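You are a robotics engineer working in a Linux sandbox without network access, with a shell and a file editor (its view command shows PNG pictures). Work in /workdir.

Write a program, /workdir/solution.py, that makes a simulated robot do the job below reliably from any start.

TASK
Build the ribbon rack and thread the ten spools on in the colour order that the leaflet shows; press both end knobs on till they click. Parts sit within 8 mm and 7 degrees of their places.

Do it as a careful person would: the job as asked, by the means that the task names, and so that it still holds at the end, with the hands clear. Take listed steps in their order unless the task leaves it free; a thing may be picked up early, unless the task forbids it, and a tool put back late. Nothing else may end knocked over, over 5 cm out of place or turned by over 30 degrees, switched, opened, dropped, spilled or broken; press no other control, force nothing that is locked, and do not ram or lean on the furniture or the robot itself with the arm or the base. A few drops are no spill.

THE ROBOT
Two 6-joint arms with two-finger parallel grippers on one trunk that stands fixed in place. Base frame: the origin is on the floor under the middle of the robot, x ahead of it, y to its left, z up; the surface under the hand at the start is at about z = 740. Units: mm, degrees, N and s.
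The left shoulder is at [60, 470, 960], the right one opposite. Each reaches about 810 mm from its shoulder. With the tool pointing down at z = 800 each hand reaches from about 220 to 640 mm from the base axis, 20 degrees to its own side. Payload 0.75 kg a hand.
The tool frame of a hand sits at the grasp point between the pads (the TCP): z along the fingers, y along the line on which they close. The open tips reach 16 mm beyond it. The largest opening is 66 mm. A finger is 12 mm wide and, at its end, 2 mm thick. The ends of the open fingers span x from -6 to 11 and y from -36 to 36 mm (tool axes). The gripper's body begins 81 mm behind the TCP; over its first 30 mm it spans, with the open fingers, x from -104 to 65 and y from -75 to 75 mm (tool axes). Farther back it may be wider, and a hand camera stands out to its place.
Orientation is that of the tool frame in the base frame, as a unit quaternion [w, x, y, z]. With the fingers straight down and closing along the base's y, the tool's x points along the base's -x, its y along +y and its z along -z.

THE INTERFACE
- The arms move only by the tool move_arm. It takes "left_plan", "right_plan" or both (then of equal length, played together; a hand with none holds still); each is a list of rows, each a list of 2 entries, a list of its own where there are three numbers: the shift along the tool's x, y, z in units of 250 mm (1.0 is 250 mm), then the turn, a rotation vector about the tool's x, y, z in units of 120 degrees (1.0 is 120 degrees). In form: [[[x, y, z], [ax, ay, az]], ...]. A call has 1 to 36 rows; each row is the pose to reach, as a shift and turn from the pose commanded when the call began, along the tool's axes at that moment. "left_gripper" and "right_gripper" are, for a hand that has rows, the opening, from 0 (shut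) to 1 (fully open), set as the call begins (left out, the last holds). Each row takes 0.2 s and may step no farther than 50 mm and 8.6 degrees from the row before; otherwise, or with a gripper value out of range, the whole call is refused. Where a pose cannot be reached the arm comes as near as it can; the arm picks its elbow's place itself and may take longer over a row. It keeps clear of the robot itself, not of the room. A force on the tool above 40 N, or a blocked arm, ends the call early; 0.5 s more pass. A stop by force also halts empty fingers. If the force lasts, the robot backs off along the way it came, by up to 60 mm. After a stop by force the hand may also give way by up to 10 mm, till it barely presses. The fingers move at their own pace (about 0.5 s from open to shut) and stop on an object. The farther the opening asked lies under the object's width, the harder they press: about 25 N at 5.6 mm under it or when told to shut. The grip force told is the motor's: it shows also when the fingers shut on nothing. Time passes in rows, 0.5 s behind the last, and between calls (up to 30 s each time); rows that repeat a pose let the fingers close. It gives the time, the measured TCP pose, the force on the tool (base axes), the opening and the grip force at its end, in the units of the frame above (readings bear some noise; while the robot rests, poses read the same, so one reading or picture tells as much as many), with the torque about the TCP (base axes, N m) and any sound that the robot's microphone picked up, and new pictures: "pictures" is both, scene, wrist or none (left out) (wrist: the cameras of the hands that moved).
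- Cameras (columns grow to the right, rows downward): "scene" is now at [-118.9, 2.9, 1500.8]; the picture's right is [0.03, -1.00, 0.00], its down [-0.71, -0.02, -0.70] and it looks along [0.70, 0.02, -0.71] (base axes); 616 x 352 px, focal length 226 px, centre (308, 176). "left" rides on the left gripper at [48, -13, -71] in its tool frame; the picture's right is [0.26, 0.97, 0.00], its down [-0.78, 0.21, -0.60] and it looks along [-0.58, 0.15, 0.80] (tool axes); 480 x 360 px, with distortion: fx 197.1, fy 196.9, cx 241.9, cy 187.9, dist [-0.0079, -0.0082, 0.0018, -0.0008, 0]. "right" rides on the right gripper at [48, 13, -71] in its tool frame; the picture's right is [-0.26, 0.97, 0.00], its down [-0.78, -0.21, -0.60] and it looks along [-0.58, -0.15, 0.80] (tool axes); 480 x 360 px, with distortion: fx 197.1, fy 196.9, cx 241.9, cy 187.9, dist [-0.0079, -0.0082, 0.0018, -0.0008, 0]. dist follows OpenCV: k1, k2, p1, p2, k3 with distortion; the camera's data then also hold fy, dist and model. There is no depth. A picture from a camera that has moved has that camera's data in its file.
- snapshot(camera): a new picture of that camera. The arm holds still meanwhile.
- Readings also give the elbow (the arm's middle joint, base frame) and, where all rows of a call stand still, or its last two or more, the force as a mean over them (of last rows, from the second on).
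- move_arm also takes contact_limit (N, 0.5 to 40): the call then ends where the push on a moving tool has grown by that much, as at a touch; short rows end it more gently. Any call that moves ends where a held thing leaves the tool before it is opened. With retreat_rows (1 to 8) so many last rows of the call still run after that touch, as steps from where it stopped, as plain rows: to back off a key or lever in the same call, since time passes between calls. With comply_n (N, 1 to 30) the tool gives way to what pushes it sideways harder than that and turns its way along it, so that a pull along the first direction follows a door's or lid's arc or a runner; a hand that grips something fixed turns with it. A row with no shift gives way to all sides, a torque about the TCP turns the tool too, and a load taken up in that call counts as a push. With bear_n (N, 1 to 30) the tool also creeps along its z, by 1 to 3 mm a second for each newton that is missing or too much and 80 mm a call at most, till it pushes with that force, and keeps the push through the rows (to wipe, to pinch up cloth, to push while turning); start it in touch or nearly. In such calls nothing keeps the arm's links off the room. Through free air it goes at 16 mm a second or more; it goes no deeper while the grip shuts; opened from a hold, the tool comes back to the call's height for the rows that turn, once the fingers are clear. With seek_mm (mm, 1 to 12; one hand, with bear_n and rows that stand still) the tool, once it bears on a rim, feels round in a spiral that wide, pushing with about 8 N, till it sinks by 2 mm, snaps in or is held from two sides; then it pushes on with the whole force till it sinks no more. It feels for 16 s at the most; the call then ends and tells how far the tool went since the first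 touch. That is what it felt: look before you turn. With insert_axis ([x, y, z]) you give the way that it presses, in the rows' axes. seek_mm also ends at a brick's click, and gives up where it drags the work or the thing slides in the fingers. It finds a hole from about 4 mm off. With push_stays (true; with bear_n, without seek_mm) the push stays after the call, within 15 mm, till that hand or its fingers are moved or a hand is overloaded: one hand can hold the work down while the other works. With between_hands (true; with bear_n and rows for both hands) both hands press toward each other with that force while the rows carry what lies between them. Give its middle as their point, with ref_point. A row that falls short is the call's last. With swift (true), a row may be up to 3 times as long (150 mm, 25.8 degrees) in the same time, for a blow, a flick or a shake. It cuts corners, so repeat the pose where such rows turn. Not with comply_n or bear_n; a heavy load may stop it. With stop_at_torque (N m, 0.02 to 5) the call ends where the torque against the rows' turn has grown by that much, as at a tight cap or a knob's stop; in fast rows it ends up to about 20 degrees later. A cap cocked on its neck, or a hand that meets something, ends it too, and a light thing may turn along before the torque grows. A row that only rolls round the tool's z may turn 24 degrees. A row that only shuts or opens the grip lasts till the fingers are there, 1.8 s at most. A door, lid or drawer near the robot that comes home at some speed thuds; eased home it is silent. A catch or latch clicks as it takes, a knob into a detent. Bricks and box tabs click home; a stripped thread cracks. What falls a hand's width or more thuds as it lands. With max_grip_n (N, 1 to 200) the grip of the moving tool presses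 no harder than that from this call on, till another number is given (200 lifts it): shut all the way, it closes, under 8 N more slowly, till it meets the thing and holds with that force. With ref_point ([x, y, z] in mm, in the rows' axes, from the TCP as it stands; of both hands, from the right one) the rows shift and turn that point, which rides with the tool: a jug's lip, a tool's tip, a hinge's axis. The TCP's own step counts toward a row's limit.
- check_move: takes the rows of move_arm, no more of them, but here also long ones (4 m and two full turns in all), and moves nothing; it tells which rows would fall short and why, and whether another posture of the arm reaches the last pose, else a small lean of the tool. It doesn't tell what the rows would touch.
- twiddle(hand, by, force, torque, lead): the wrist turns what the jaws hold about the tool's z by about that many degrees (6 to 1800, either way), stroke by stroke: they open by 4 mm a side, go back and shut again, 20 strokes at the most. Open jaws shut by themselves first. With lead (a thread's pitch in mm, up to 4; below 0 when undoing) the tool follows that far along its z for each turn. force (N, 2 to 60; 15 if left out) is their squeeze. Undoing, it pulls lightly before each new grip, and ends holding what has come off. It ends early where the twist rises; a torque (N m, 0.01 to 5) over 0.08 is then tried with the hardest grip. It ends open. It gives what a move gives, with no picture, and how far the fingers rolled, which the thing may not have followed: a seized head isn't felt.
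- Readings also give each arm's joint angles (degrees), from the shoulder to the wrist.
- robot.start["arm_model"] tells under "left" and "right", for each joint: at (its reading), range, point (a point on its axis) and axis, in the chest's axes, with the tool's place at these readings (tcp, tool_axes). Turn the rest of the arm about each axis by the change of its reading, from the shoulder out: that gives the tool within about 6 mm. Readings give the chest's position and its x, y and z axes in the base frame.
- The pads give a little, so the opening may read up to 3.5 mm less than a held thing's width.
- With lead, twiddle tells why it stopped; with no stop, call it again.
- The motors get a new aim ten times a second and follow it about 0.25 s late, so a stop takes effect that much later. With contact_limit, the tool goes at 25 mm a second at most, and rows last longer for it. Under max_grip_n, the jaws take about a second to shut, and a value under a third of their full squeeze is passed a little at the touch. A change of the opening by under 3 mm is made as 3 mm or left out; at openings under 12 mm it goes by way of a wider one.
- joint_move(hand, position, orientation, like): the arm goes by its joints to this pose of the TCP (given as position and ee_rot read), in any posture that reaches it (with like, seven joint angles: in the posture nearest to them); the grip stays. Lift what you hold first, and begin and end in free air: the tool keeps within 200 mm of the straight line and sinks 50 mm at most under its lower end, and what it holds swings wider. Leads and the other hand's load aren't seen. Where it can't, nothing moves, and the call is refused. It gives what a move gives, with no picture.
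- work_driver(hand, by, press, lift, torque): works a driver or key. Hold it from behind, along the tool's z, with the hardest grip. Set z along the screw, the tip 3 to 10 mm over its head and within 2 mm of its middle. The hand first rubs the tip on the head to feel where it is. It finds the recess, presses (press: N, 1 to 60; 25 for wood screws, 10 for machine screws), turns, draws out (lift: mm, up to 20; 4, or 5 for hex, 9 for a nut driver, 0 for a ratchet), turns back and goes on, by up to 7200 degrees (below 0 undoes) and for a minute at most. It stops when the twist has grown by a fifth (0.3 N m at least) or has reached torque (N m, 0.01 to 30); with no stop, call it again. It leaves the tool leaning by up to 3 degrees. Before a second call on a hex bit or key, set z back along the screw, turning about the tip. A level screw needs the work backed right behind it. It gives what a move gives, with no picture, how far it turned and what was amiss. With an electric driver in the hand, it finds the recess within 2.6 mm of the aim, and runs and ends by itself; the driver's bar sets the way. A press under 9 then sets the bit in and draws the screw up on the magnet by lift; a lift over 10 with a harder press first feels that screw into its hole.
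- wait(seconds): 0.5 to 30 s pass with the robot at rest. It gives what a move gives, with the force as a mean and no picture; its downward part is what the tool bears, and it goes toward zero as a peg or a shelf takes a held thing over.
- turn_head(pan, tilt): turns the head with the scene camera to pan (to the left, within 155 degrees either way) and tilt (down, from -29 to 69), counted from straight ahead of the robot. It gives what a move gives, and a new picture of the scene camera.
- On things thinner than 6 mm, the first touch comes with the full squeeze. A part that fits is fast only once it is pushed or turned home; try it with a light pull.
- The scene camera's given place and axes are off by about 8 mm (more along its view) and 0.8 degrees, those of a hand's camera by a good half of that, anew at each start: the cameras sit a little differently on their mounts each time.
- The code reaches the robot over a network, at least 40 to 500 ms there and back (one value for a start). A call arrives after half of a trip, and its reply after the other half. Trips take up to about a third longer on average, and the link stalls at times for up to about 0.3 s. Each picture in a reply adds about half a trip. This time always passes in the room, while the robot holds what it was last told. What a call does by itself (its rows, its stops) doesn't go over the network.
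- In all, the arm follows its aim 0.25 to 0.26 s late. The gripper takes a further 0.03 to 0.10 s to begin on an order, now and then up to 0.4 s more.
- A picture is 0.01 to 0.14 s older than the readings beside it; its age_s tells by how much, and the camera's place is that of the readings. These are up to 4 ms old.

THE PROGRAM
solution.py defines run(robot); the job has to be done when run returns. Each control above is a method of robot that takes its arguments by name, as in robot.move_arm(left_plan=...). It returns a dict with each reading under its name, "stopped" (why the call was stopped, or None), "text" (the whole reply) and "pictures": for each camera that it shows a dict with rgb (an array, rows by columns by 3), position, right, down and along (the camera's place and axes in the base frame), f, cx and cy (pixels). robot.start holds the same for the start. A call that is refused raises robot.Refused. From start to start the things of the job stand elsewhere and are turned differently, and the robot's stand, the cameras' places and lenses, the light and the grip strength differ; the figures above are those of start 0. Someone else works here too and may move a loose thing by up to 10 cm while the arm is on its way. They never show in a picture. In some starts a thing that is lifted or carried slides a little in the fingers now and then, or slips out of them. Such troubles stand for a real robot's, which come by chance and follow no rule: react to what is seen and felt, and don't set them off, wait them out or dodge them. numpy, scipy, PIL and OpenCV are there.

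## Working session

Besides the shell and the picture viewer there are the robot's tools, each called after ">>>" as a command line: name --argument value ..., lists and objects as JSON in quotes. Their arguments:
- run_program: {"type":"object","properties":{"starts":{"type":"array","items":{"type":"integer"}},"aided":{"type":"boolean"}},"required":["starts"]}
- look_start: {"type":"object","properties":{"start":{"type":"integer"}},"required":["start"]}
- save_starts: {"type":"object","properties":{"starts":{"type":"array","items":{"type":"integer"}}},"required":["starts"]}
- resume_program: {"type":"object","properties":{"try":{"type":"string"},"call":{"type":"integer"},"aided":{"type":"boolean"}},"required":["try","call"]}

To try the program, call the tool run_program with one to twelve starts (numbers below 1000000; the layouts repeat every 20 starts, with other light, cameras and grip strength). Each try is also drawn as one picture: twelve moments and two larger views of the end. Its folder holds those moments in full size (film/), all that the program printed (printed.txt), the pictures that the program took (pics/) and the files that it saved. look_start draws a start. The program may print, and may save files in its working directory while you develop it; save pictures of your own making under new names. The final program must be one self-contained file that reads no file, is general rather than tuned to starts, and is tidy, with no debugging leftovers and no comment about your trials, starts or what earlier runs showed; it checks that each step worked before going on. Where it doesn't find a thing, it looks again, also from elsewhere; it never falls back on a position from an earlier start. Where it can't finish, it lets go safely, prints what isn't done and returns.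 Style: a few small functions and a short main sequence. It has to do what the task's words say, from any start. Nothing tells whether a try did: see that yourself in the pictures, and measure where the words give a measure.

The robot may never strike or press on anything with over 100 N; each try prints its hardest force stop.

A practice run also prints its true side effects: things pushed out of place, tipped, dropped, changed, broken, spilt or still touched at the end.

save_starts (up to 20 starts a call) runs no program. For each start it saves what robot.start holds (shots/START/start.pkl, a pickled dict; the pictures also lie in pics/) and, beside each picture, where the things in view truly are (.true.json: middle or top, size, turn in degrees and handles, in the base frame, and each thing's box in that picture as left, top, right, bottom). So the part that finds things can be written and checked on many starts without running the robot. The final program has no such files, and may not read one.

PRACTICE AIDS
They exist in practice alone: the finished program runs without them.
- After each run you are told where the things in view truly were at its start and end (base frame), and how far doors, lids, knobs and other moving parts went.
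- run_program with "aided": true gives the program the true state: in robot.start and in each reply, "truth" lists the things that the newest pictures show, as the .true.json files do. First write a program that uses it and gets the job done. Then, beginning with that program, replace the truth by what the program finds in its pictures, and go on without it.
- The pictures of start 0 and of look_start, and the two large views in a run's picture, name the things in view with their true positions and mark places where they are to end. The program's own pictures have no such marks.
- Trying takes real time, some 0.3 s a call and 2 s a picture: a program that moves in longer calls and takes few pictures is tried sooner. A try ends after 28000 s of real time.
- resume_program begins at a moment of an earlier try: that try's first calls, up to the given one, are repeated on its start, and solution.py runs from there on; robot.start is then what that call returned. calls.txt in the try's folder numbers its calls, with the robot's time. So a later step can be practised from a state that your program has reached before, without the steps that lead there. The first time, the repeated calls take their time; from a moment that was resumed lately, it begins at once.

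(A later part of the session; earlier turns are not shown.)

```bash
cd /workdir && cat src/a_*.py src/b_*.py
```

```text
"""Builds the ribbon rack of the leaflet with two arms.

The kit, its parts and both arms form one tree of frames. A Kalman filter fits the edges of their
models to the hand cameras' pictures, which also calibrates the arms. A planner picks hand and grasp
for each part, and each step is checked in new pictures. Units are mm, degrees and N.
"""
import functools
import itertools

import cv2
import numpy as np
from numpy.linalg import inv, norm, solve
from scipy.linalg import block_diag
from scipy.spatial import ConvexHull
from scipy.spatial.transform import Rotation

# ---------------------------------------------------------------- poses

X, Y, Z = np.eye(3)


def pose(place=(0, 0, 0), turn=(0, 0, 0)):
    """4 x 4 pose(s) from place(s) and rotation vector(s)."""
    place, turn = np.broadcast_arrays(np.asarray(place, float), np.asarray(turn, float))
    T = np.zeros(place.shape[:-1] + (4, 4))
    matrices = Rotation.from_rotvec(np.radians(turn).reshape(-1, 3)).as_matrix()
    T[..., :3, :3] = matrices.reshape(place.shape + (3,))
    T[..., :3, 3] = place
    T[..., 3, 3] = 1
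    return T


def stepped(steps):
    """Pose(s) from shift and turn in one vector."""
    return pose(steps[..., :3], steps[..., 3:])


def turned(axis, angles):
    return pose(turn=np.multiply.outer(angles, axis))


def placed(T, points):
    return np.asarray(points) @ np.swapaxes(T[..., :3, :3], -1, -2) + T[..., None, :3, 3]


def gap(A, B):
    """Shift and turn from B to A, along the axes of B."""
    D = inv(B) @ A
    return np.r_[D[:3, 3], Rotation.from_matrix(D[:3, :3]).as_rotvec(degrees=True)]


def unit(v):
    return v / np.maximum(norm(v, axis=-1, keepdims=True), 1e-9)


def angle(a, b):
    return np.degrees(np.arccos(np.clip(np.sum(unit(a) * unit(b), -1), -1, 1)))


def twists(T):
    """The world twists (6 x 6, mm and rad) of unit shifts and turns along a frame's own axes."""
    R, spin = T[:3, :3], np.radians(T[:3, :3])
    return np.block([[R, np.cross(T[:3, 3], spin.T).T], [np.zeros((3, 3)), spin]])


# ---------------------------------------------------------------- shapes

# Each paint: mean and spread of log(red / green), log(blue / green) and log brightness.
PAINTS = {
    "any": (0, 0, 0, 9, 9, 9),
    "mat": (.09, .22, 0, .03, .05, .45),
    "wood": (.22, -.29, .1, .06, .09, .55),
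    "slot": (.27, -.32, -.3, .06, .09, .5),
    "white": (.02, -.02, .4, .04, .05, .45),
    "hole": (.03, -.03, -.5, .2, .2, .8),
    "steel": (.01, .02, .35, .05, .07, .6),
    "brown": (.29, -.19, -.5, .07, .09, .45),
    "card": (.03, -.02, .4, .07, .08, .6),
    "hand": (0, 0, -1, .1, .1, .6),
    "red": (.95, .03, -.3, .28, .1, .55),
    "orange": (.54, -.68, 0, .12, .25, .55),
    "yellow": (.13, -.95, .15, .07, .3, .6),
    "green": (-.58, -.53, -.1, .17, .16, .55),
    "teal": (-.75, .04, -.1, .25, .06, .55),
    "blue": (-.38, .55, -.1, .16, .14, .55),
    "purple": (.38, .64, -.1, .12, .15, .55),
    "pink": (.49, .28, .3, .11, .07, .55),
    "grey": (-.02, .04, .2, .045, .05, .45),
    "black": (0, .04, -.75, .06, .07, .45),
}
PAINT = {name: k for k, name in enumerate(PAINTS)}
PAINT_MEAN, PAINT_SPREAD = np.hsplit(np.array(list(PAINTS.values()), float), 2)


class Shape:
    def __init__(self, paint, corners):
        self.paint, self.corners = PAINT[paint], np.array(corners, float)
        self.middle = (self.corners.min(0) + self.corners.max(0)) / 2
        self.bound = norm(self.corners - self.middle, axis=1).max()


class Block(Shape):
    """A convex polyhedron. Its edges carry a sample every `pitch` mm, or none."""

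    def __init__(self, paint, corners, pitch=4):
        super().__init__(paint, corners)
        hull = ConvexHull(self.corners)
        self.planes = np.unique(hull.equations.round(6), axis=0)
        self.points, self.tangents = np.zeros((2, 0, 3))
        for face, others in enumerate(hull.neighbors if pitch else []):
            for k, other in enumerate(others):
                if face < other and hull.equations[face, :3] @ hull.equations[other, :3] < .95:
                    a, b = self.corners[np.delete(hull.simplices[face], k)]
                    count = int(norm(b - a) / pitch) + 1
                    along = (np.arange(count)[:, None] + .5) / count
                    self.points = np.vstack([self.points, a + along * (b - a)])
                    self.tangents = np.vstack([self.tangents, [unit(b - a)] * count])

    def edges(self, eye):
        return self.points, self.tangents

    def hit(self, eye, rays):
        """How far each ray goes to this shape, and which face it meets."""
        slope = rays @ self.planes[:, :3].T + 1e-12
        reach = -(self.planes[:, :3] @ eye + self.planes[:, 3]) / slope
        entries = np.where(slope < 0, reach, -np.inf)
        enter, leave = entries.max(1), np.where(slope > 0, reach, np.inf).min(1)
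        return np.where((enter > 0) & (enter < leave), enter, np.inf), entries.argmax(1)

    def distance(self, points):
        return (points @ self.planes[:, :3].T + self.planes[:, 3]).max(-1)


class Drum(Shape):
    """A cylinder whose axis runs along y."""

    def __init__(self, paint, radius, ends, x=0., z=0.):
        self.radius, self.ends, self.axis = radius, ends, np.array([x, 0, z])
        ring = turned(Y, np.linspace(0, 360, int(12 + radius), endpoint=False))[:, :3, 0]
        super().__init__(paint, np.vstack([self.axis + radius * ring + y * Y for y in ends]))
        self.tangents = np.tile(np.cross(ring, Y), (2, 1))
        self.stations = np.linspace(*ends, int((ends[1] - ends[0]) / 3) + 2)[1:-1, None] * Y

    def edges(self, eye):
        out = (eye - self.axis) * (1, 0, 1)
        lean = min(self.radius / norm(out), 1)
        sides = [unit(out) * lean + np.cross(unit(out), Y) * s * np.sqrt(1 - lean ** 2) for s in (1, -1)]
        points = np.vstack([self.corners] + [self.axis + self.radius * s + self.stations for s in sides])
        return points, np.vstack([self.tangents, np.tile(Y, (2 * len(self.stations), 1))])

    def hit(self, eye, rays):
        flat, start = rays[:, ::2], (eye - self.axis)[::2]
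        square = (flat ** 2).sum(1) + 1e-12
        middle = -(flat @ start) / square
        half = middle ** 2 - (start @ start - self.radius ** 2) / square
        chord = np.sqrt(np.maximum(half, 0))
        caps = np.sort((np.array(self.ends) - eye[1]) / (rays[:, 1:2] + 1e-12), 1)
        enter, leave = np.maximum(middle - chord, caps[:, 0]), np.minimum(middle + chord, caps[:, 1])
        return np.where((half > 0) & (enter > 0) & (enter < leave), enter, np.inf), enter == caps[:, 0]

    def distance(self, points):
        out = norm((points - self.axis)[..., ::2], axis=-1) - self.radius
        return np.maximum(out, np.maximum(self.ends[0] - points[..., 1], points[..., 1] - self.ends[1]))


def box(paint, x, y, z, pitch=4):
    return Block(paint, list(itertools.product(x, y, z)), pitch)


def around(middle, half):
    return middle - half, middle + half


def loft(paint, sections, pitch=None):
    """A block through rectangles, each given as (z, x range, y range)."""
    return Block(paint, [(x, y, z) for z, xs, ys in sections for x in xs for y in ys], pitch)


# ---------------------------------------------------------------- the kit

# The kit's frame lies on the mat under the middle of the slot; y runs along the rods to their heads.
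TABLE_HEIGHT, MAT_THICKNESS = 740, 9
MAT = (-224.8, 134.2), (-351, 212.6)
BASE, BASE_TOP = ((-83.8, 83.8), (-152.9, 34.8)), 27.4
SLOT, SLOT_FLOOR = (around(0, 70.55), around(0, 21.35)), 6.5
SPOOL_RAILS = {-170: (-337, -189.2), -87: (-337, -189.2), -4: (-337, -245), 79: (-337, -245)}
ROD_RESTS = [(x, y) for x in (-133.4, -189.4) for y in (-104.2, -1)]
HOLES, HOLE_HEIGHT, UPRIGHT_HALF = (-43, 43), 69.2, 21
ROD_LENGTH, HEAD_LENGTH, SPOOL_WIDTH = 169.7, 19, 20

# The leaflet's colours, from the upright outward: on the near rod and on the far rod.
COLOUR_ORDER = [("red", "blue"), ("orange", "purple"), ("yellow", "pink"), ("green", "grey"), ("teal", "black")]

# Where the kit's rails hold each part, which is where it is looked for first.
SPOOL_HOMES = {"green": (-170, -319), "black": (-170, -263), "orange": (-170, -207), "purple": (-87, -319),
               "teal": (-87, -263), "grey": (-87, -207), "yellow": (-4, -319), "blue": (-4, -263),
               "red": (79, -319), "pink": (79, -263)}
ROD_HOMES = [(-133.4, 21.3, 18), (-189.4, 21.3, 18)]
KNOB_HOMES = [(-150.2, 109.2, 11.9), (-150.2, 172.2, 11.9)]
UPRIGHT_HOME, TIE_HOME = (4.8, 93.2, 0), (4.8, 176, 16)


def kit_shapes():
    shapes = [box("mat", *MAT, (-.1, 0), 6)]
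    for side in (1, -1):
        shapes += [box("wood", around(x + side * 18.6, 2.9), y, (0, 5.2)) for x, y in SPOOL_RAILS.items()]
        shapes += [box("wood", around(x + side * 8.85, 3.45), around(y, 4.8), (0, 17.8)) for x, y in ROD_RESTS]
        shapes += [box("wood", around(KNOB_HOMES[0][0] + side * 12.55, 2.85), (86, 195.6), (0, 4)),
                   box("wood", around(TIE_HOME[0], 25), around(TIE_HOME[1] + side * 7.55, 2.95), (0, 7.9))]
    return shapes


def room_shapes():
    """What the hands keep clear of besides the kit: the table, the leaflets and the kits next to this one."""
    return [box("any", (-260, 400), (-900, 700), (-60, -MAT_THICKNESS), None),
            loft("any", [(-9, (158, 260), (-900, 700)), (215, (200, 260), (-900, 700))]),
            box("any", (-180, 160), (290, 700), (-9, 50), None), box("any", (-180, 160), (-900, -420), (-9, 30), None)]


def within(points, ranges):
    return np.all([(low < points[:, k]) & (points[:, k] < high) for k, (low, high) in enumerate(ranges)], axis=0)


def base_shapes():
    return [box("wood", *BASE, (0, BASE_TOP)), box("slot", *SLOT, around(BASE_TOP, .02))]


def upright_shapes():
    return [box("white", around(0, 69.9), around(0, 20.9), (0, 96.9))] + [
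        Drum("hole", 6.2, around(0, 20.92), x, HOLE_HEIGHT) for x in HOLES]


def tie_shapes():
    return [box("white", around(0, 60), around(0, 3.8), around(0, 15.9))] + [
        Drum("hole", 7.3, around(0, 3.82), x) for x in HOLES]


def rod_shapes():
    return [Drum("steel", 5.5, (-167.7, 0)), Drum("brown", 11.9, (0, 16.8))]


def knob_shapes():
    return [Drum("brown", 11.9, (-7.7, 9.8)), Drum("hole", 7, (7, 9.82))]


def spool_shapes(colour):
    return [Drum(colour, 22.7, around(0, 8.5)), Drum("card", 24, (-10.1, -8.5)), Drum("card", 24, (8.5, 10.1)),
            Drum(colour, 19.9, around(0, 10.12)), Drum("card", 12, around(0, 10.14)),
            Drum("hole", 8.8, around(0, 10.16))]


# A finger's cross-sections in the tool frame, with y counted outward from its pad.
FINGER = [(16, (-3, 7), (0, 2)), (-20, (-15, 16), (3.7, 17)), (-55, (-29, 28), (7.7, 25)), (-81, (-25, 25), (8.5, 25))]


@functools.cache
def hand_shapes(opening):
    shapes = [box("hand", (-36, 22), around(0, 75), (-110, -81), None),
              box("hand", (-38, 30), around(0, 30), (-225, -110), None),
              box("hand", (-115, -58), around(0, 22), (-148, -88), None),
              box("hand", (40, 66), around(0, 30), (-100, -76), None)]
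    for side in (1, -1):
        sections = [(z, x, side * np.add(y, opening / 2)) for z, x, y in FINGER]
        shapes += [loft("hand", sections[:2]), loft("hand", sections[1:])]
    return shapes


def cast(shapes, eye, rays):
    """For each unit ray: how far it goes to the nearest shape, the paint there and a number for the face."""
    reach, paint, face = np.full(len(rays), np.inf), np.zeros(len(rays), int), np.zeros(len(rays), int)
    for shape in shapes:
        toward = shape.middle - eye
        clear = toward @ toward - shape.bound ** 2
        near = np.flatnonzero(rays @ toward > (np.sqrt(clear) if clear > 0 else -np.inf))
        if len(near):
            length, side = shape.hit(eye, rays[near])
            first = length < reach[near]
            near = near[first]
            reach[near], paint[near], face[near] = length[first], shape.paint, side[first]
    return reach, paint, face


def skin(shapes, pitch):
    """Points on the outside of some shapes, the way that each faces and its paint."""
    corners = np.vstack([shape.corners for shape in shapes])
    low, size = corners.min(0), np.ptp(corners, axis=0)
    counts = np.maximum(np.round(size / pitch), 2)
    grid = np.array(list(itertools.product(*[(np.arange(n) + .5) / n for n in counts]))) * size + low
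    found = []
    for axis, side in itertools.product(range(3), (1, -1)):
        outward = side * np.eye(3)[axis]
        eye = low + size / 2 + 1e5 * outward
        rays = unit(grid[grid[:, axis] == grid[0, axis]] - eye)
        reach, paint, _ = cast(shapes, eye, rays)
        met = np.isfinite(reach)
        area = np.prod(np.delete(size / counts, axis))
        found.append((eye + rays[met] * reach[met, None], np.tile(area * outward, (met.sum(), 1)), paint[met]))
    return [np.concatenate(column) for column in zip(*found)]


# ---------------------------------------------------------------- what is believed

class Frame:
    """A node of the tree. Six numbers of the filter's state correct its pose within its parent."""

    def __init__(self, name, parent, local=np.eye(4), shapes=()):
        self.name, self.parent, self.local, self.shapes = name, parent, local, shapes

    @property
    def pose(self):
        return self.parent.pose @ self.local if self.parent else self.local

    def twists(self):
        return twists(self.pose)

    def correct(self, step):
        self.local = self.local @ stepped(step)

    def rides_on(self, other):
        return self is other or self.parent is not None and self.parent.rides_on(other)

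    def distance(self, points):
        """How far world points lie outside this frame's shapes."""
        points = placed(inv(self.pose), points)
        return np.min([shape.distance(points) for shape in self.shapes], axis=0)


def spread(mm, degrees):
    return np.r_[np.broadcast_to(mm, 3), np.broadcast_to(degrees, 3)].astype(float)


class Belief:
    """All frames and the covariance of their errors."""

    def __init__(self):
        self.frames, self.cov = [], np.zeros((0, 0))

    def add(self, frame, doubt):
        self.frames.append(frame)
        self.cov = block_diag(self.cov, np.diag(np.square(doubt)))
        return frame

    def span(self, frame):
        start = 6 * self.frames.index(frame)
        return slice(start, start + 6)

    def jacobian(self, frame):
        """The world twist of a frame for each number of the state."""
        J = np.zeros((6, len(self.cov)))
        while frame:
            J[:, self.span(frame)] = frame.twists()
            frame = frame.parent
        return J

    def relative(self, frame, other):
        """The same as seen from another frame, as shifts and turns along the first one's axes."""
        return solve(twists(frame.pose), self.jacobian(frame) - self.jacobian(other))

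    def correct(self, step):
        for frame, part in zip(self.frames, step.reshape(-1, 6)):
            if part.any():
                frame.correct(part)

    def save(self):
        return [dict(vars(frame)) for frame in self.frames]

    def restore(self, saved):
        for frame, values in zip(self.frames, saved):
            vars(frame).update(values)

    def loosen(self, frame, doubt, keep=1., axes=None):
        """Adds doubt about a frame, along its own axes or others, after scaling down the doubt that there was."""
        span = self.span(frame)
        self.cov[span] *= keep
        self.cov[:, span] *= keep
        steps = doubt * (np.eye(6) if axes is None else solve(twists(frame.pose), twists(axes)))
        self.cov[span, span] += steps @ steps.T

    def attach(self, frame, parent):
        """Lets a frame ride on another parent from now on."""
        change = np.eye(len(self.cov))
        change[self.span(frame)] = self.relative(frame, parent)
        self.cov = change @ self.cov @ change.T
        frame.local, frame.parent = inv(parent.pose) @ frame.pose, parent

    def put(self, frame, T, doubt):
        frame.local = inv(frame.parent.pose) @ T if frame.parent else T
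        self.loosen(frame, doubt, keep=0)

    def bodies(self):
        return [frame for frame in self.frames if frame.shapes]


def render(bodies, eye, rays):
    """Casts rays at several bodies: reach, paint and face of what each meets first."""
    nearest = cast([], eye, rays)
    for k, body in enumerate(bodies):
        T = body.pose
        reach, paint, face = cast(body.shapes, (eye - T[:3, 3]) @ T[:3, :3], rays @ T[:3, :3])
        first = reach < nearest[0]
        for whole, part in zip(nearest, (reach, paint, face + 100 * k)):
            whole[first] = part[first]
    return nearest
```

```bash
cd /workdir && cat src/c_*.py
```

```text
# ---------------------------------------------------------------- pictures

def tint(rgb):
    """Colours as log(red / green), log(blue / green) and log brightness."""
    level = np.log(rgb + 6)
    return np.stack([level[..., 0] - level[..., 1], level[..., 2] - level[..., 1], level.mean(-1)], -1)


def likeness(tints, paint):
    return np.exp(-(((tints - PAINT_MEAN[paint]) / PAINT_SPREAD[paint]) ** 2).sum(-1) / 3)


def camera_pose(shot):
    T = np.eye(4)
    T[:3, :3] = Rotation.from_matrix(np.transpose([shot["right"], shot["down"], shot["along"]])).as_matrix()
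    T[:3, 3] = shot["position"]
    return T


class Picture:
    """One picture with its lens. `camera` is a frame, which carries the camera's colour cast."""
    STEP = 3

    def __init__(self, shot, camera):
        self.camera, self.rgb = camera, shot["rgb"].astype(np.float32)
        self.size = np.array(self.rgb.shape[1::-1])
        self.focal = np.array([shot["f"], shot.get("fy", shot["f"])])
        self.centre = np.array([shot["cx"], shot["cy"]]) - .5
        self.dist = np.array(shot.get("dist", np.zeros(5)), float)
        self.pose, self.cast = camera.pose, getattr(camera, "cast", None)
        if self.cast is None:
            tints = self.coarse()[1].reshape(-1, 3)
            self.cast = np.median(tints[tints[:, 2] > np.median(tints[:, 2]) - .3], axis=0) - (.02, -.02, .25)

    def project(self, points):
        """The pixels of world points; those behind the camera fall outside the picture."""
        seen = (points - self.pose[:3, 3]) @ self.pose[:3, :3]
        x, y = np.moveaxis(np.clip(seen[..., :2] / np.maximum(seen[..., 2:], 1e-6), -2, 2), -1, 0)
        k1, k2, p1, p2, k3 = self.dist
        r = np.minimum(x * x + y * y, 3)
        radial = 1 + r * (k1 + r * (k2 + r * k3))
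        return self.centre + self.focal * np.stack([x * radial + 2 * p1 * x * y + p2 * (r + 2 * x * x),
                                                    y * radial + 2 * p2 * x * y + p1 * (r + 2 * y * y)], -1)

    def inside(self, pixels, border=3):
        return ((pixels > border) & (pixels < self.size - 1 - border)).all(-1)

    def colours(self, pixels):
        if not pixels.size:
            return np.zeros(pixels.shape[:2] + (3,))
        return cv2.remap(self.rgb, pixels.astype(np.float32), None, cv2.INTER_LINEAR,
                         borderMode=cv2.BORDER_REPLICATE)

    def coarse(self):
        """A thinned grid of pixels: their rays in the world and their tints."""
        pixels = np.stack(np.meshgrid(*[np.arange(1., n, self.STEP) for n in self.size]), -1)
        flat = cv2.undistortPoints(((pixels - self.centre) / self.focal).reshape(-1, 1, 2), np.eye(3), self.dist)
        rays = unit(np.c_[flat[:, 0], np.ones(len(flat))]) @ self.pose[:3, :3].T
        return rays, tint(cv2.blur(self.rgb, (self.STEP, self.STEP))[1::self.STEP, 1::self.STEP])

    def balance(self, bodies):
        """Takes the colour cast from the mat, where enough of it shows."""
        rays, tints = self.coarse()
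        paint = render(bodies, self.pose[:3, 3], rays[::7])[1]
        mat = tints.reshape(-1, 3)[::7][paint == PAINT["mat"]]
        if len(mat) > 30:
            self.cast = np.median(mat, axis=0) - PAINT_MEAN[PAINT["mat"]]


class Evidence:
    """What a picture says for poses of one body: colours that nothing else explains, and outlines."""

    def __init__(self, picture, body, others):
        self.picture, self.body, picture.pose = picture, body, picture.camera.pose
        rays, tints = picture.coarse()
        tints = tints - picture.cast
        depth, paint, _ = (a.reshape(tints.shape[:2]) for a in render(others, picture.pose[:3, 3], rays))
        explained = np.where(paint == PAINT["any"], .3, likeness(tints, paint))
        self.depth, self.gain = depth, np.zeros((len(PAINTS),) + depth.shape)
        for own in np.unique(body.skin[2]):
            self.gain[own] = cv2.GaussianBlur(likeness(tints, own) - explained, (0, 0), .6)
        smooth = cv2.GaussianBlur(np.log(picture.rgb + 20), (0, 0), .8)
        slope = cv2.Sobel(smooth, -1, 1, 0) + 1j * cv2.Sobel(smooth, -1, 0, 1)
        grain = (slope ** 2).sum(-1) / ((abs(slope) ** 2).sum(-1) + .05)
        self.grain = cv2.GaussianBlur(grain.real, (0, 0), 1) + 1j * cv2.GaussianBlur(grain.imag, (0, 0), 1)

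    def sample(self, points):
        """Pixels of points, their cells in the thinned grid, and whether they are in sight."""
        exact = self.picture.project(points)
        pixels = np.clip(exact, 0, self.picture.size - 2)
        cells = tuple(np.moveaxis((pixels[..., ::-1] + .5) // Picture.STEP, -1, 0).astype(int))
        near = norm(points - self.picture.pose[:3, 3], axis=-1) < self.depth[cells] + 10
        return pixels, cells, near & self.picture.inside(exact)

    def colour(self, poses, every=1):
        """The gain in colour and the area in sight, both as shares of the area that faces the camera."""
        points, normals, paints = (column[::every] for column in self.body.skin)
        points = placed(poses, points)
        area = np.maximum(np.sum((self.picture.pose[:3, 3] - points) @ poses[:, :3, :3] * normals, -1), 0)
        area /= area.sum(-1, keepdims=True) + 1e-9
        _, cells, seen = self.sample(points)
        return (area * seen * self.gain[(paints,) + cells]).sum(-1), (area * seen).sum(-1)

    def outline(self, poses, every=1):
        """How well the picture's edges run along those of the body, from -1 to 1."""
        eye = placed(inv(poses[0]), self.picture.pose[None, :3, 3])[0]
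        points, tangents = (np.vstack(a) for a in zip(*[shape.edges(eye) for shape in self.body.model]))
        some = np.linspace(0, len(points) - 1, 140 // every).astype(int)
        pixels, _, seen = self.sample(placed(poses, points[some]))
        run = unit(self.picture.project(placed(poses, points[some] + tangents[some] / 10)) - pixels) @ (1, 1j)
        grain = self.grain[tuple(np.moveaxis(pixels[..., ::-1] + .5, -1, 0).astype(int))]
        return (-(grain * run.conj() ** 2).real * seen).mean(-1)


def merit(evidences, poses, every=1):
    """What several pictures say for each pose, by the part of the body that they show."""
    total, sight = 0, .7
    for evidence in evidences:
        gain, seen = evidence.colour(poses, every)
        total, sight = total + gain + evidence.outline(poses, every), sight + seen
    return total / sight


def climb(score, cov, count=200, rounds=9):
    """The step that scores best within a Gaussian doubt, by the cross-entropy method."""
    random = np.random.default_rng(0)
    values, vectors = np.linalg.eigh(cov)
    scale = vectors * np.sqrt(np.maximum(values, 0))
    mean, shape = np.zeros(len(cov)), 1.5 * np.eye(len(cov))
    for _ in range(rounds):
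        draws = random.multivariate_normal(mean, shape, count)
        best = draws[np.argsort(.002 * (draws ** 2).sum(1) - score(draws @ scale.T))[:count // 8]]
        mean, shape = best.mean(0), .8 * np.cov(best.T) + .2 * shape
    return scale @ mean


# ---------------------------------------------------------------- fitting edges

class Edges:
    """The samples of model edges that a picture should show, and the picture's edge beside each."""
    CREASED, WEIGHTS = [PAINT["white"], PAINT["wood"]], (2, 2, .35)

    def __init__(self, picture, bodies, wanted):
        self.picture, self.wanted, eye = picture, wanted, picture.pose[:3, 3]
        found = []
        for k, body in enumerate(wanted):
            T = body.pose
            points, tangents = (np.vstack(a) for a in zip(*[s.edges((eye - T[:3, 3]) @ T[:3, :3]) for s in body.shapes]))
            found.append((np.full(len(points), k), points, placed(T, points), tangents @ T[:3, :3].T))
        owner, local, points, tangents = (np.concatenate(column) for column in zip(*found))
        rays = unit(points - eye)
        across = np.cross(rays, tangents)
        keep = picture.inside(picture.project(points), 5) & (norm(across, axis=1) > .12)
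        owner, local, points, rays, across = owner[keep], local[keep], points[keep], rays[keep], unit(across[keep])
        beside = unit(rays + np.array([-1.4, -.15, .15, 1.4])[:, None, None] * across / picture.focal[0])
        reach, paint, face = (a.reshape(4, -1) for a in render(bodies, eye, beside.reshape(-1, 3)))
        keep = (reach[1:3].max(0) > norm(points - eye, axis=1) - .6) & (paint != PAINT["hand"]).all(0)
        hands = [body for body in bodies if body.shapes[0].paint == PAINT["hand"]]
        for side in (-6, 6):
            keep &= np.isinf(render(hands, eye, unit(rays + side * across / picture.focal[0]))[0])
        keep &= (paint[0] == paint[1]) & (paint[2] == paint[3])
        contrast = norm((PAINT_MEAN[paint[0]] - PAINT_MEAN[paint[3]]) * self.WEIGHTS, axis=1) > .15
        keep &= np.where(paint[0] == paint[3], (face[0] != face[3]) & np.isin(paint[0], self.CREASED),
                         contrast | (paint[0] * paint[3] == PAINT["any"]))
        self.outward = np.sign(np.minimum(reach[3, keep], 1e4) - np.minimum(reach[0, keep], 1e4)) * (paint[0] != paint[3])[keep]
        self.owner, self.local, self.paints = owner[keep], local[keep], paint[::3, keep, None]
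        self.pixels = picture.project(points[keep])
        run = unit(picture.project(points[keep] + np.cross(across[keep], rays[keep]) / 10) - self.pixels)
        self.normals = run[:, ::-1] * (-1, 1)

    def match(self, reach):
        """Looks up to `reach` pixels to each side of each sample for an edge between the right colours."""
        offsets = np.arange(-21, 22) / 2
        line = self.pixels[:, None] + offsets[:, None] * self.normals[:, None]
        run = self.normals[:, None, ::-1] * (1, -1)
        rgb = np.mean([self.picture.colours(line + k * run) for k in (-.8, 0, .8)], axis=0)
        tints, offsets = tint(rgb) - self.picture.cast, offsets[4:-4]
        steep = norm(rgb[:, 6:-2] - rgb[:, 2:-6], axis=2)
        before, after = self.paints
        change = tints[:, 8:] - tints[:, :-8]
        due = unit((PAINT_MEAN[after] - PAINT_MEAN[before]) * self.WEIGHTS)
        known = (before != after) & (before * after != 0)
        fit = np.where(known, np.maximum((unit(change * self.WEIGHTS) * due).sum(2), 0), 1)
        fit *= np.tanh(norm(change * (2, 2, 1), axis=2) / .4) * np.exp(-.5 * (offsets / reach[:, None]) ** 2)
        fit *= (.25 + likeness(tints[:, :-8], before)) * (.25 + likeness(tints[:, 8:], after))
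        peaks = (steep[:, 1:-1] >= steep[:, :-2]) & (steep[:, 1:-1] > np.maximum(steep[:, 2:], 6))
        fit = fit[:, 1:-1] * peaks * (abs(offsets[1:-1]) <= reach[:, None])
        rows, best = np.arange(len(fit)), fit.argmax(1)
        left, top, right = (steep[rows, best + k] for k in range(3))
        shift = offsets[best + 1] + np.clip(.25 * (left - right) / np.minimum(left - 2 * top + right, -1e-6), -1, 1)
        self.found = self.pixels + shift[:, None] * self.normals
        self.weights = np.where(fit[rows, best] > .08, np.minimum(fit[rows, best], 1), 0)

    def linear(self, k, body):
        """For one body's samples: which they are, their pixels per world twist, and how far off each lies."""
        own = np.flatnonzero(self.owner == k)
        points = placed(body.pose, self.local[own])
        pixels = self.picture.project(points + np.vstack([np.zeros(3), .01 * np.eye(3)])[:, None])
        slope = 100 * ((pixels[1:] - pixels[0]) * self.normals[own]).sum(-1).T
        return own, np.c_[slope, np.cross(points, slope)], ((self.found[own] - pixels[0]) * self.normals[own]).sum(1)


class Fit:
    """One update of the filter by one picture. `agreement` tells for each body how many of its edge
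    samples were due in the picture and which share of them was found."""

    def __init__(self, belief, picture):
        self.belief, self.picture, self.before = belief, picture, belief.save()
        self.state, self.cov, self.agreement = np.zeros(len(belief.cov)), belief.cov.copy(), {}

    def move(self, state):
        self.belief.restore(self.before)
        self.belief.correct(state)
        self.state, self.picture.pose = state, self.picture.camera.pose

    def doubt(self, body):
        """How many pixels the body may lie from where it is drawn."""
        points = placed(body.pose, body.skin[0][::5])
        points = points[self.picture.inside(self.picture.project(points), -20)]
        J = self.belief.jacobian(body) - self.belief.jacobian(self.picture.camera)
        moves = np.dstack([np.zeros((len(points), 1, 1)) + np.eye(3), np.cross(points[:, None], np.eye(3))])
        mm = np.sqrt(np.einsum("nij,jk,nik->n", moves, J @ self.cov @ J.T, moves))
        pixels = mm / norm(points - self.picture.pose[:3, 3], axis=1) * self.picture.focal[0]
        return np.median(pixels) if len(points) else 0

    def search(self, body):
        """Brings a body near its place in the picture, from wherever the doubt allows."""
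        others = [other for other in self.belief.bodies() if not other.rides_on(body)]
        evidence = Evidence(self.picture, body, others)
        J = self.belief.relative(body, self.picture.camera)
        cov = J @ self.cov @ J.T
        step = climb(lambda steps: merit([evidence], body.pose @ stepped(steps)), cov)
        self.move(self.state + self.cov @ J.T @ solve(cov + 1e-6 * np.eye(6), step))

    def solve(self, edges, scale, ignored=()):
        """One Gauss-Newton step toward the matched edges."""
        prior = self.belief.cov
        information, pull = np.zeros_like(prior), np.zeros(len(prior))
        camera = self.belief.jacobian(self.picture.camera)
        for k, body in enumerate(edges.wanted):
            own, rows, miss = edges.linear(k, body)
            weights = edges.weights[own] / (1 + (miss / scale[own]) ** 2) ** 1.5
            if body not in ignored:
                self.agreement[body] = len(own), np.sum((weights > 0) & (abs(miss) < 1)) / max(len(own), 1)
            if len(own) > 5 and body not in ignored:
                weights *= 4 / (1 + weights.sum() / 50)
                J = self.belief.jacobian(body) - camera
                swell = weights * edges.outward[own]  # blur may widen or narrow the whole outline
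                weighted = rows.T * weights - np.outer(rows.T @ swell, swell) / (swell @ edges.outward[own] + 10)
                information += J.T @ weighted @ rows @ J
                pull += J.T @ weighted @ miss
        cov = solve(np.eye(len(prior)) + prior @ information, prior)
        self.cov = (cov + cov.T) / 2
        self.move(self.cov @ (pull + information @ self.state))

    def refine(self, wanted):
        """Fits some bodies by their edges. Those that the picture doesn't bear out are left as they were."""
        doubts = np.clip([2.5 * self.doubt(body) for body in wanted], 3, 8)
        for share in (1, .6, .3):
            edges = Edges(self.picture, self.belief.bodies(), wanted)
            reach = np.maximum(share * doubts, 2)[edges.owner]
            edges.match(reach)
            for sharpness in (2, 3, 4):
                self.solve(edges, reach / sharpness)
        self.solve(edges, reach / 3, [body for body in wanted if self.agreement[body][1] < .4])

    def run(self, kit, parts):
        """Works out the update and leaves the belief as it was."""
        if self.doubt(kit) > 4:
            self.search(kit)
            self.picture.balance(self.belief.bodies())
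            self.refine([kit, parts[0]])
        for part in parts:
            if self.doubt(part) > 5:
                self.search(part)
        self.refine([kit] + parts)
        self.judge()
        self.result = self.state
        self.move(0 * self.state)
        return self

    def apply(self):
        self.move(self.result)
        self.belief.cov = self.cov
        return self

    def tally(self, part):
        """How many samples were due, and how many were found, on a part and on all that rides on it."""
        return sum(np.array([count, count * share]) for body, (count, share) in self.agreement.items() if body.rides_on(part))

    def judge(self):
        """Sorts the bodies that should show clearly into those that are there and those that are not."""
        bodies = self.belief.bodies()
        rays, tints = self.picture.coarse()
        _, paint, face = render(bodies, self.picture.pose[:3, 3], rays)
        alike = likeness(tints.reshape(-1, 3) - self.picture.cast, paint)
        self.present, self.absent, self.colour = set(), set(), {}
        for body, (count, share) in self.agreement.items():
            cells = (face // 100 == bodies.index(body)) & (paint != PAINT["any"])
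            if count >= 15 and cells.sum() >= 10:
                self.colour[body] = colour = alike[cells].mean()
                if share >= .4 and colour > .35:
                    self.present.add(body)
                elif share < .3 or colour < .25:
                    self.absent.add(body)
```

```bash
cd /workdir && cat src/d_*.py src/e_*.py
```

```text
# ---------------------------------------------------------------- the arms

UPPER_ARM, FOREARM, WRIST = np.array([59.55, 0, 299.95]), 300, 199.75
JOINT_AXES = np.array([Z, Y, Y, X, Y, X])
LINKS = [np.eye(4), np.eye(4), pose(UPPER_ARM, -90 * Y), np.eye(4), pose(FOREARM * X), np.eye(4)]
TOOL = pose(WRIST * X, 90 * Y)
LOWEST, HIGHEST = np.array([(-100, -50, 24, -168, 14, -168), (100, 66, 150, 168, 110, 168)])
LEVERS = np.array([9, 9, 6, 2.5, 3.5, 1.5])  # about how many mm a degree of each joint counts for
STIFFNESS = np.array([5, 5, 5, 1.2, 1.2, 1.2])  # N m a degree
FOREARM_SHAPES = [box("hand", (-50, 345), around(0, 45), around(0, 45), None)]
OPEN = 66


def chain(angles):
    """The frames of the six joints and of the tool, seen from the shoulder."""
    frames, T = [], np.eye(4)
    for link, axis, turn in zip(LINKS, JOINT_AXES, np.moveaxis(angles, -1, 0)):
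        T = T @ link @ turned(axis, turn)
        frames.append(T)
    return frames + [T @ TOOL]


def joint_angles(T):
    """The inverse of chain, elbow up and wrist bent forward. Too far a pose gets a straight elbow."""
    T = T @ inv(TOOL)
    x, y, z = np.moveaxis(T[..., :3, 3], -1, 0)
    upper, offset = norm(UPPER_ARM), np.arctan2(*UPPER_ARM[::2])
    span = np.minimum(norm(T[..., :3, 3], axis=-1), upper + FOREARM - 1e-6)
    rise = np.arccos(np.clip((upper ** 2 + span ** 2 - FOREARM ** 2) / (2 * upper * span), -1, 1))
    bend = np.arccos(np.clip((span ** 2 - upper ** 2 - FOREARM ** 2) / (2 * upper * FOREARM), -1, 1))
    arm = np.degrees([np.arctan2(y, x), np.arctan2(np.hypot(x, y), z) - rise - offset, bend + offset])
    W = inv(turned(Z, arm[0]) @ turned(Y, arm[1] + arm[2] - 90)) @ T
    wrist = [np.arctan2(W[..., 1, 0], -W[..., 2, 0]), np.arccos(np.clip(W[..., 0, 0], -1, 1)),
             np.arctan2(W[..., 0, 1], W[..., 0, 2])]
    return np.moveaxis(np.concatenate([arm, np.degrees(wrist)]), 0, -1)


def strain(angles):
    """0 for an easy posture, growing toward the joints' limits and infinite beyond them."""
    room = np.minimum(angles - LOWEST, HIGHEST - angles)
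    return np.where(room.min(-1) < 0, np.inf, (np.maximum(1 - room / (10, 8, 25, 30, 20, 20), 0) ** 2).sum(-1))


def between(A, B, count):
    """Poses on the straight way from A to B, without A."""
    return A @ stepped(np.linspace(0, 1, count + 1)[1:, None] * gap(B, A))


def friction(angles, direction):
    """How far each joint's command is expected to lie ahead of the joint, while it moves one way."""
    load = norm(chain(angles)[4][..., :2, 3], axis=-1, keepdims=True) / 400 - 1
    return ((0, -.95, -.4, 0, 0, 0) + load * (0, -.75, -.4, 0, 0, 0)
            + direction * ((.3, .65, .4, .15, .15, .22) + load * (.1, .75, .3, 0, 0, 0)))


class Joints(Frame):
    """The tool where the joints place it. The filter corrects the joints' zeros."""

    def __init__(self, name, parent):
        super().__init__(name, parent)
        self.angles, self.zeros = np.zeros((2, 6))

    def twists(self):
        frames = self.parent.pose @ self.frames
        return np.transpose([twists(T)[:, 3:] @ axis for T, axis in zip(frames, JOINT_AXES)])

    def correct(self, step):
        self.zeros = self.zeros + step
        self.frames = np.array(chain(self.angles + self.zeros))
        self.local = self.frames[-1]


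class Arm:
    """One arm: its frames in the belief, and moves that make up for the friction of its joints."""
    PLAY = spread(.7, .25)

    def __init__(self, robot, side, belief):
        self.robot, self.side, self.belief = robot, side, belief
        model, chest = robot.start["arm_model"][side], np.array(robot.start["chest position"])
        self.origin = pose(chest + model["point"][1])
        self.shoulder = belief.add(Frame(side + " shoulder", None, self.origin), spread(4, .3))
        self.joints = belief.add(Joints(side + " joints", self.shoulder), (1, 1, 1, 2.5, 3, 4))
        self.tool = belief.add(Frame(side + " hand", self.joints), self.PLAY)
        mount = inv(self.read_pose(robot.start)) @ camera_pose(robot.start["pictures"][side])
        self.camera = belief.add(Frame(side + " camera", self.tool, mount), spread(2, .45))
        self.camera.cast = self.held = self.other = self.guided = None
        self.learned, self.direction = np.zeros((3, 6)), np.zeros(6, int)
        self.read(robot.start)
        self.command = self.aim = self.angles

    @property
    def angles(self):
        return self.joints.angles

    def read_pose(self, reply):
        turn = Rotation.from_quat(np.roll(reply[self.side + "_ee_rot"], -1)).as_rotvec(degrees=True)
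        return pose(reply[self.side + "_position"], turn)

    def read(self, reply):
        angles = joint_angles(inv(self.origin) @ self.read_pose(reply))
        keep = np.exp(-norm((angles - self.angles) * LEVERS) / 300 - .005)
        self.tool.correct((keep - 1) * gap(self.tool.local, np.eye(4)))
        self.belief.loosen(self.tool, self.PLAY * np.sqrt(1 - keep ** 2), keep)
        self.joints.angles = angles
        self.joints.correct(0)
        self.opening, self.force = reply[self.side + "_opening"], np.array(reply[self.side + "_contact_force"])
        self.tool.shapes, self.shot = hand_shapes(round(self.opening)), reply["pictures"].get(self.side)

    def call(self, control, **arguments):
        reply = getattr(self.robot, control)(**arguments)
        for arm in (self, self.other):
            arm.read(reply)
        return reply

    def angles_for(self, T):
        """The joint readings at which the tool truly stands at T."""
        return joint_angles(inv(self.shoulder.pose) @ T @ inv(self.tool.local)) - self.joints.zeros

    def pose_at(self, angles):
        return self.shoulder.pose @ chain(angles + self.joints.zeros)[-1] @ self.tool.local

    def forearm(self):
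        return Frame("forearm", self.shoulder, self.joints.frames[3], FOREARM_SHAPES)

    def synchronise(self):
        """Commands the present posture outright, so that the commanded pose is known."""
        T = self.origin @ chain(self.angles)[-1]
        self.command = self.aim = self.angles
        self.call("joint_move", hand=self.side, position=T[:3, 3].tolist(),
                  orientation=np.roll(Rotation.from_matrix(T[:3, :3]).as_quat(), 1).tolist())

    def commands(self, path):
        """The path with each joint's friction added, by the way in which that joint is moving."""
        lag, last, commands = self.command - self.angles, self.angles, []
        self.moved = np.zeros(6, bool)
        for angles in path:
            moving = abs(angles - last) * LEVERS > .45
            self.direction = np.where(moving, np.sign(angles - last), self.direction).astype(int)
            self.moved |= moving
            ahead = friction(angles, self.direction) + self.learned[self.direction, range(6)]
            lag, last = np.where(self.moved, ahead, lag), np.where(moving, angles, last)
            commands.append(last + lag)
        return commands

    def rows(self, commands):
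        """Joint commands as rows of a plan, which count from the present command."""
        steps = [gap(T, chain(self.command)[-1]) for T in chain(np.array(commands))[-1]]
        return {self.side + "_plan": [[(step[:3] / 250).tolist(), (step[3:] / 120).tolist()] for step in steps]}

    def done(self, reply, command):
        """Whether a call went to its end. If not, the robot now holds the measured posture."""
        complete = not reply["stopped"] and "out of reach" not in reply["text"]
        self.command = command if complete else self.angles
        return complete

    def send(self, commands, opening=None, look=False):
        """Plays joint commands, with more rows between them where the steps are long."""
        rows = [self.command]
        for command in commands:
            step = gap(chain(command)[-1], chain(rows[-1])[-1])
            rows += list(np.linspace(rows[-1], command, int(max(norm(step[:3]) / 46, norm(step[3:]) / 8)) + 2)[1:])
        options = {} if opening is None else {self.side + "_gripper": float(np.clip(opening / OPEN, 0, 1))}
        for first in range(1, len(rows), 36):
            some = rows[first:first + 36]
            if look and first + 36 >= len(rows):
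                options["pictures"] = "wrist"
            if not self.done(self.call("move_arm", **self.rows(some), **options), some[-1]):
                return False
        return True

    def follow(self, path, free=True, **options):
        """Goes along postures. In free air, it learns the friction from where it ends."""
        self.aim = path[-1]
        arrived = self.send(self.commands(path), **options)
        if arrived and free:
            surprise = np.clip(self.aim - self.angles, -.7, .7) * self.moved
            self.learned[self.direction, range(6)] += (.4, .4, .4, .25, .25, .25) * surprise
        return arrived

    def settle(self, tolerance=1., point=np.zeros(3)):
        """Corrects what the last move left over, until a point of the tool's frame is where it should be."""
        for _ in range(3):
            miss = gap(chain(self.angles)[-1] @ pose(point), chain(self.aim)[-1] @ pose(point))
            if max(norm(miss[:3]), 1.2 * norm(miss[3:])) < tolerance or not self.follow([self.aim]):
                break

    def leaning(self, force, point, angles):
        """Commands that raise the tool's push at a world point to a force, in a given posture."""
        moves = self.joints.twists()
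        lean = np.degrees(force @ (moves[:3] + np.cross(moves[3:].T, point).T)) / 1000 / STIFFNESS
        goal = angles + lean + friction(angles, np.tanh(lean / .3)) + self.learned.mean(0)
        self.direction[:], self.aim = 0, angles
        return np.linspace(self.command, goal, 5)[[1, 2, 3, 4, 4, 4]]

    def press(self, force, point):
        return self.send(self.leaning(force, point, self.angles))

    def relax(self):
        """Takes all push off the joints."""
        return self.send(self.leaning(0 * X, 0 * X, self.angles)[:4])

    def line(self, T, pace=25):
        """The postures of a straight move to T, at `pace` mm a row."""
        step = gap(T, self.tool.pose)
        return self.angles_for(between(self.tool.pose, T, int(max(norm(step[:3]), 4 * norm(step[3:])) / pace) + 1))

    def glide(self, postures, pace=40):
        """The postures of a move by the joints through some postures, eased at both ends."""
        corners = np.array([self.angles, *postures])
        way = np.r_[0, np.cumsum(norm(np.diff(corners, axis=0) * np.maximum(LEVERS, 4.5), axis=1) + 1e-6)]
        share = np.linspace(0, 1, int(1.3 * way[-1] / pace) + 2)[1:]
        along = way[-1] * (share - .1 * np.sin(2 * np.pi * share))
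        return np.transpose([np.interp(along, way, joint) for joint in corners.T])


# ---------------------------------------------------------------- parts and their grips

DOWN = turned(Y, 180)
HALF_TURNS = pose(turn=180 * np.array([0 * X, Z, X, Y]))
ROLLS = turned(Y, np.arange(0, 360, 15))
TIP = FINGER[0][0]


class Part(Frame):
    """A body with its ways to look the same, to lie on a flat top and to be gripped."""

    def __init__(self, name, parent, local, shapes, symmetries=(), rests=(), grips=()):
        super().__init__(name, parent, local, shapes)
        size = np.ptp(np.vstack([shape.corners for shape in shapes]), axis=0)
        self.skin = skin(shapes, np.sqrt(size @ np.roll(size, 1) / 130))
        self.model, self.symmetries, self.rests = shapes, np.array(symmetries), rests
        self.grips, self.widths, self.costs = (np.array([grip[k] for grip in grips]) for k in range(3))


def grip(place, heading, pitch, depth):
    """A tool pose from above, turned by `heading`, pitched about the line on which the fingers close,
    with the tips `depth` beyond a place."""
    return pose(place, heading * Z) @ DOWN @ turned(Y, pitch) @ pose((depth - TIP) * Z)


def drum_grips(y, width, headings, depths):
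    return [(grip(y * Y, heading, pitch, depth), width, (pitch / 70) ** 2 + (max(depths) - depth) / 10)
            for heading in headings for pitch in range(-75, 76, 15) for depth in depths]


def make_upright(kit):
    grips = [(grip((0, 0, 72), 0, pitch, 14), 42, (pitch / 40) ** 2) for pitch in range(-50, 51, 10)]
    return Part("upright", kit, pose(UPRIGHT_HOME), upright_shapes(), HALF_TURNS[:2], [0 * X], grips)


def make_tie(kit):
    grips = [(grip((x, 0, 4), 0, pitch, 10), 7.6, (pitch / 60) ** 2 + abs(x) / 40)
             for x in (-20, 0, 20) for pitch in range(-75, 76, 15)]
    return Part("tie bar", kit, pose(TIE_HOME), tie_shapes(), HALF_TURNS, [0 * X, 90 * X], grips)


def make_rod(kit, home):
    return Part("rod", kit, pose(home), rod_shapes(), ROLLS, [2.2 * X], drum_grips(-66, 11, (90, -90), (7, 11)))


def make_knob(kit, home):
    return Part("knob", kit, pose(home), knob_shapes(), ROLLS, [0 * X, 90 * X, -90 * X],
                drum_grips(0, 24, (90, -90), (3, 6, 9)))


def make_spool(kit, colour):
    symmetries = np.concatenate([ROLLS, HALF_TURNS[1] @ ROLLS])
    return Part(colour + " spool", kit, pose((*SPOOL_HOMES[colour], 23.4)), spool_shapes(colour), symmetries,
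                [0 * X, 90 * X], drum_grips(0, 47, (90,), (7, 13)))


@functools.cache
def hand_points(opening):
    """Points all over the hand, closer together on the fingers."""
    shapes = hand_shapes(opening)
    pitches = [24] * 4 + [6, 14] * 2
    return np.vstack([points for shape, pitch in zip(shapes, pitches)
                      for points in (shape.corners, skin([shape], pitch)[0])])


def clearance(bodies, poses, points, far=25):
    """For each pose: how near points that ride on it come to the bodies, up to `far`."""
    world = placed(poses, points).reshape(-1, 3)
    nearest = np.full(len(poses), float(far))
    for body in bodies:
        T = body.pose
        corners = placed(T, np.vstack([shape.corners for shape in body.shapes]))
        near = np.flatnonzero(world[:, 2] < corners[:, 2].max() + far)
        near = near[(abs(world[near, :2] - (corners.max(0) + corners.min(0))[:2] / 2)
                     < np.ptp(corners, axis=0)[:2] / 2 + far).all(1)]
        local = (world[near] - T[:3, 3]) @ T[:3, :3]
        for shape in body.shapes:
            close = ((local > shape.corners.min(0) - far) & (local < shape.corners.max(0) + far)).all(1)
            np.minimum.at(nearest, near[close] // len(points), shape.distance(local[close]))
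    return nearest


def crowding(room):
    """The cost of passing something at this distance."""
    return np.where(room < .3, np.inf, 3 * np.maximum(1 - room / 9, 0) ** 2 + .3 * (1 - room / 25))
```

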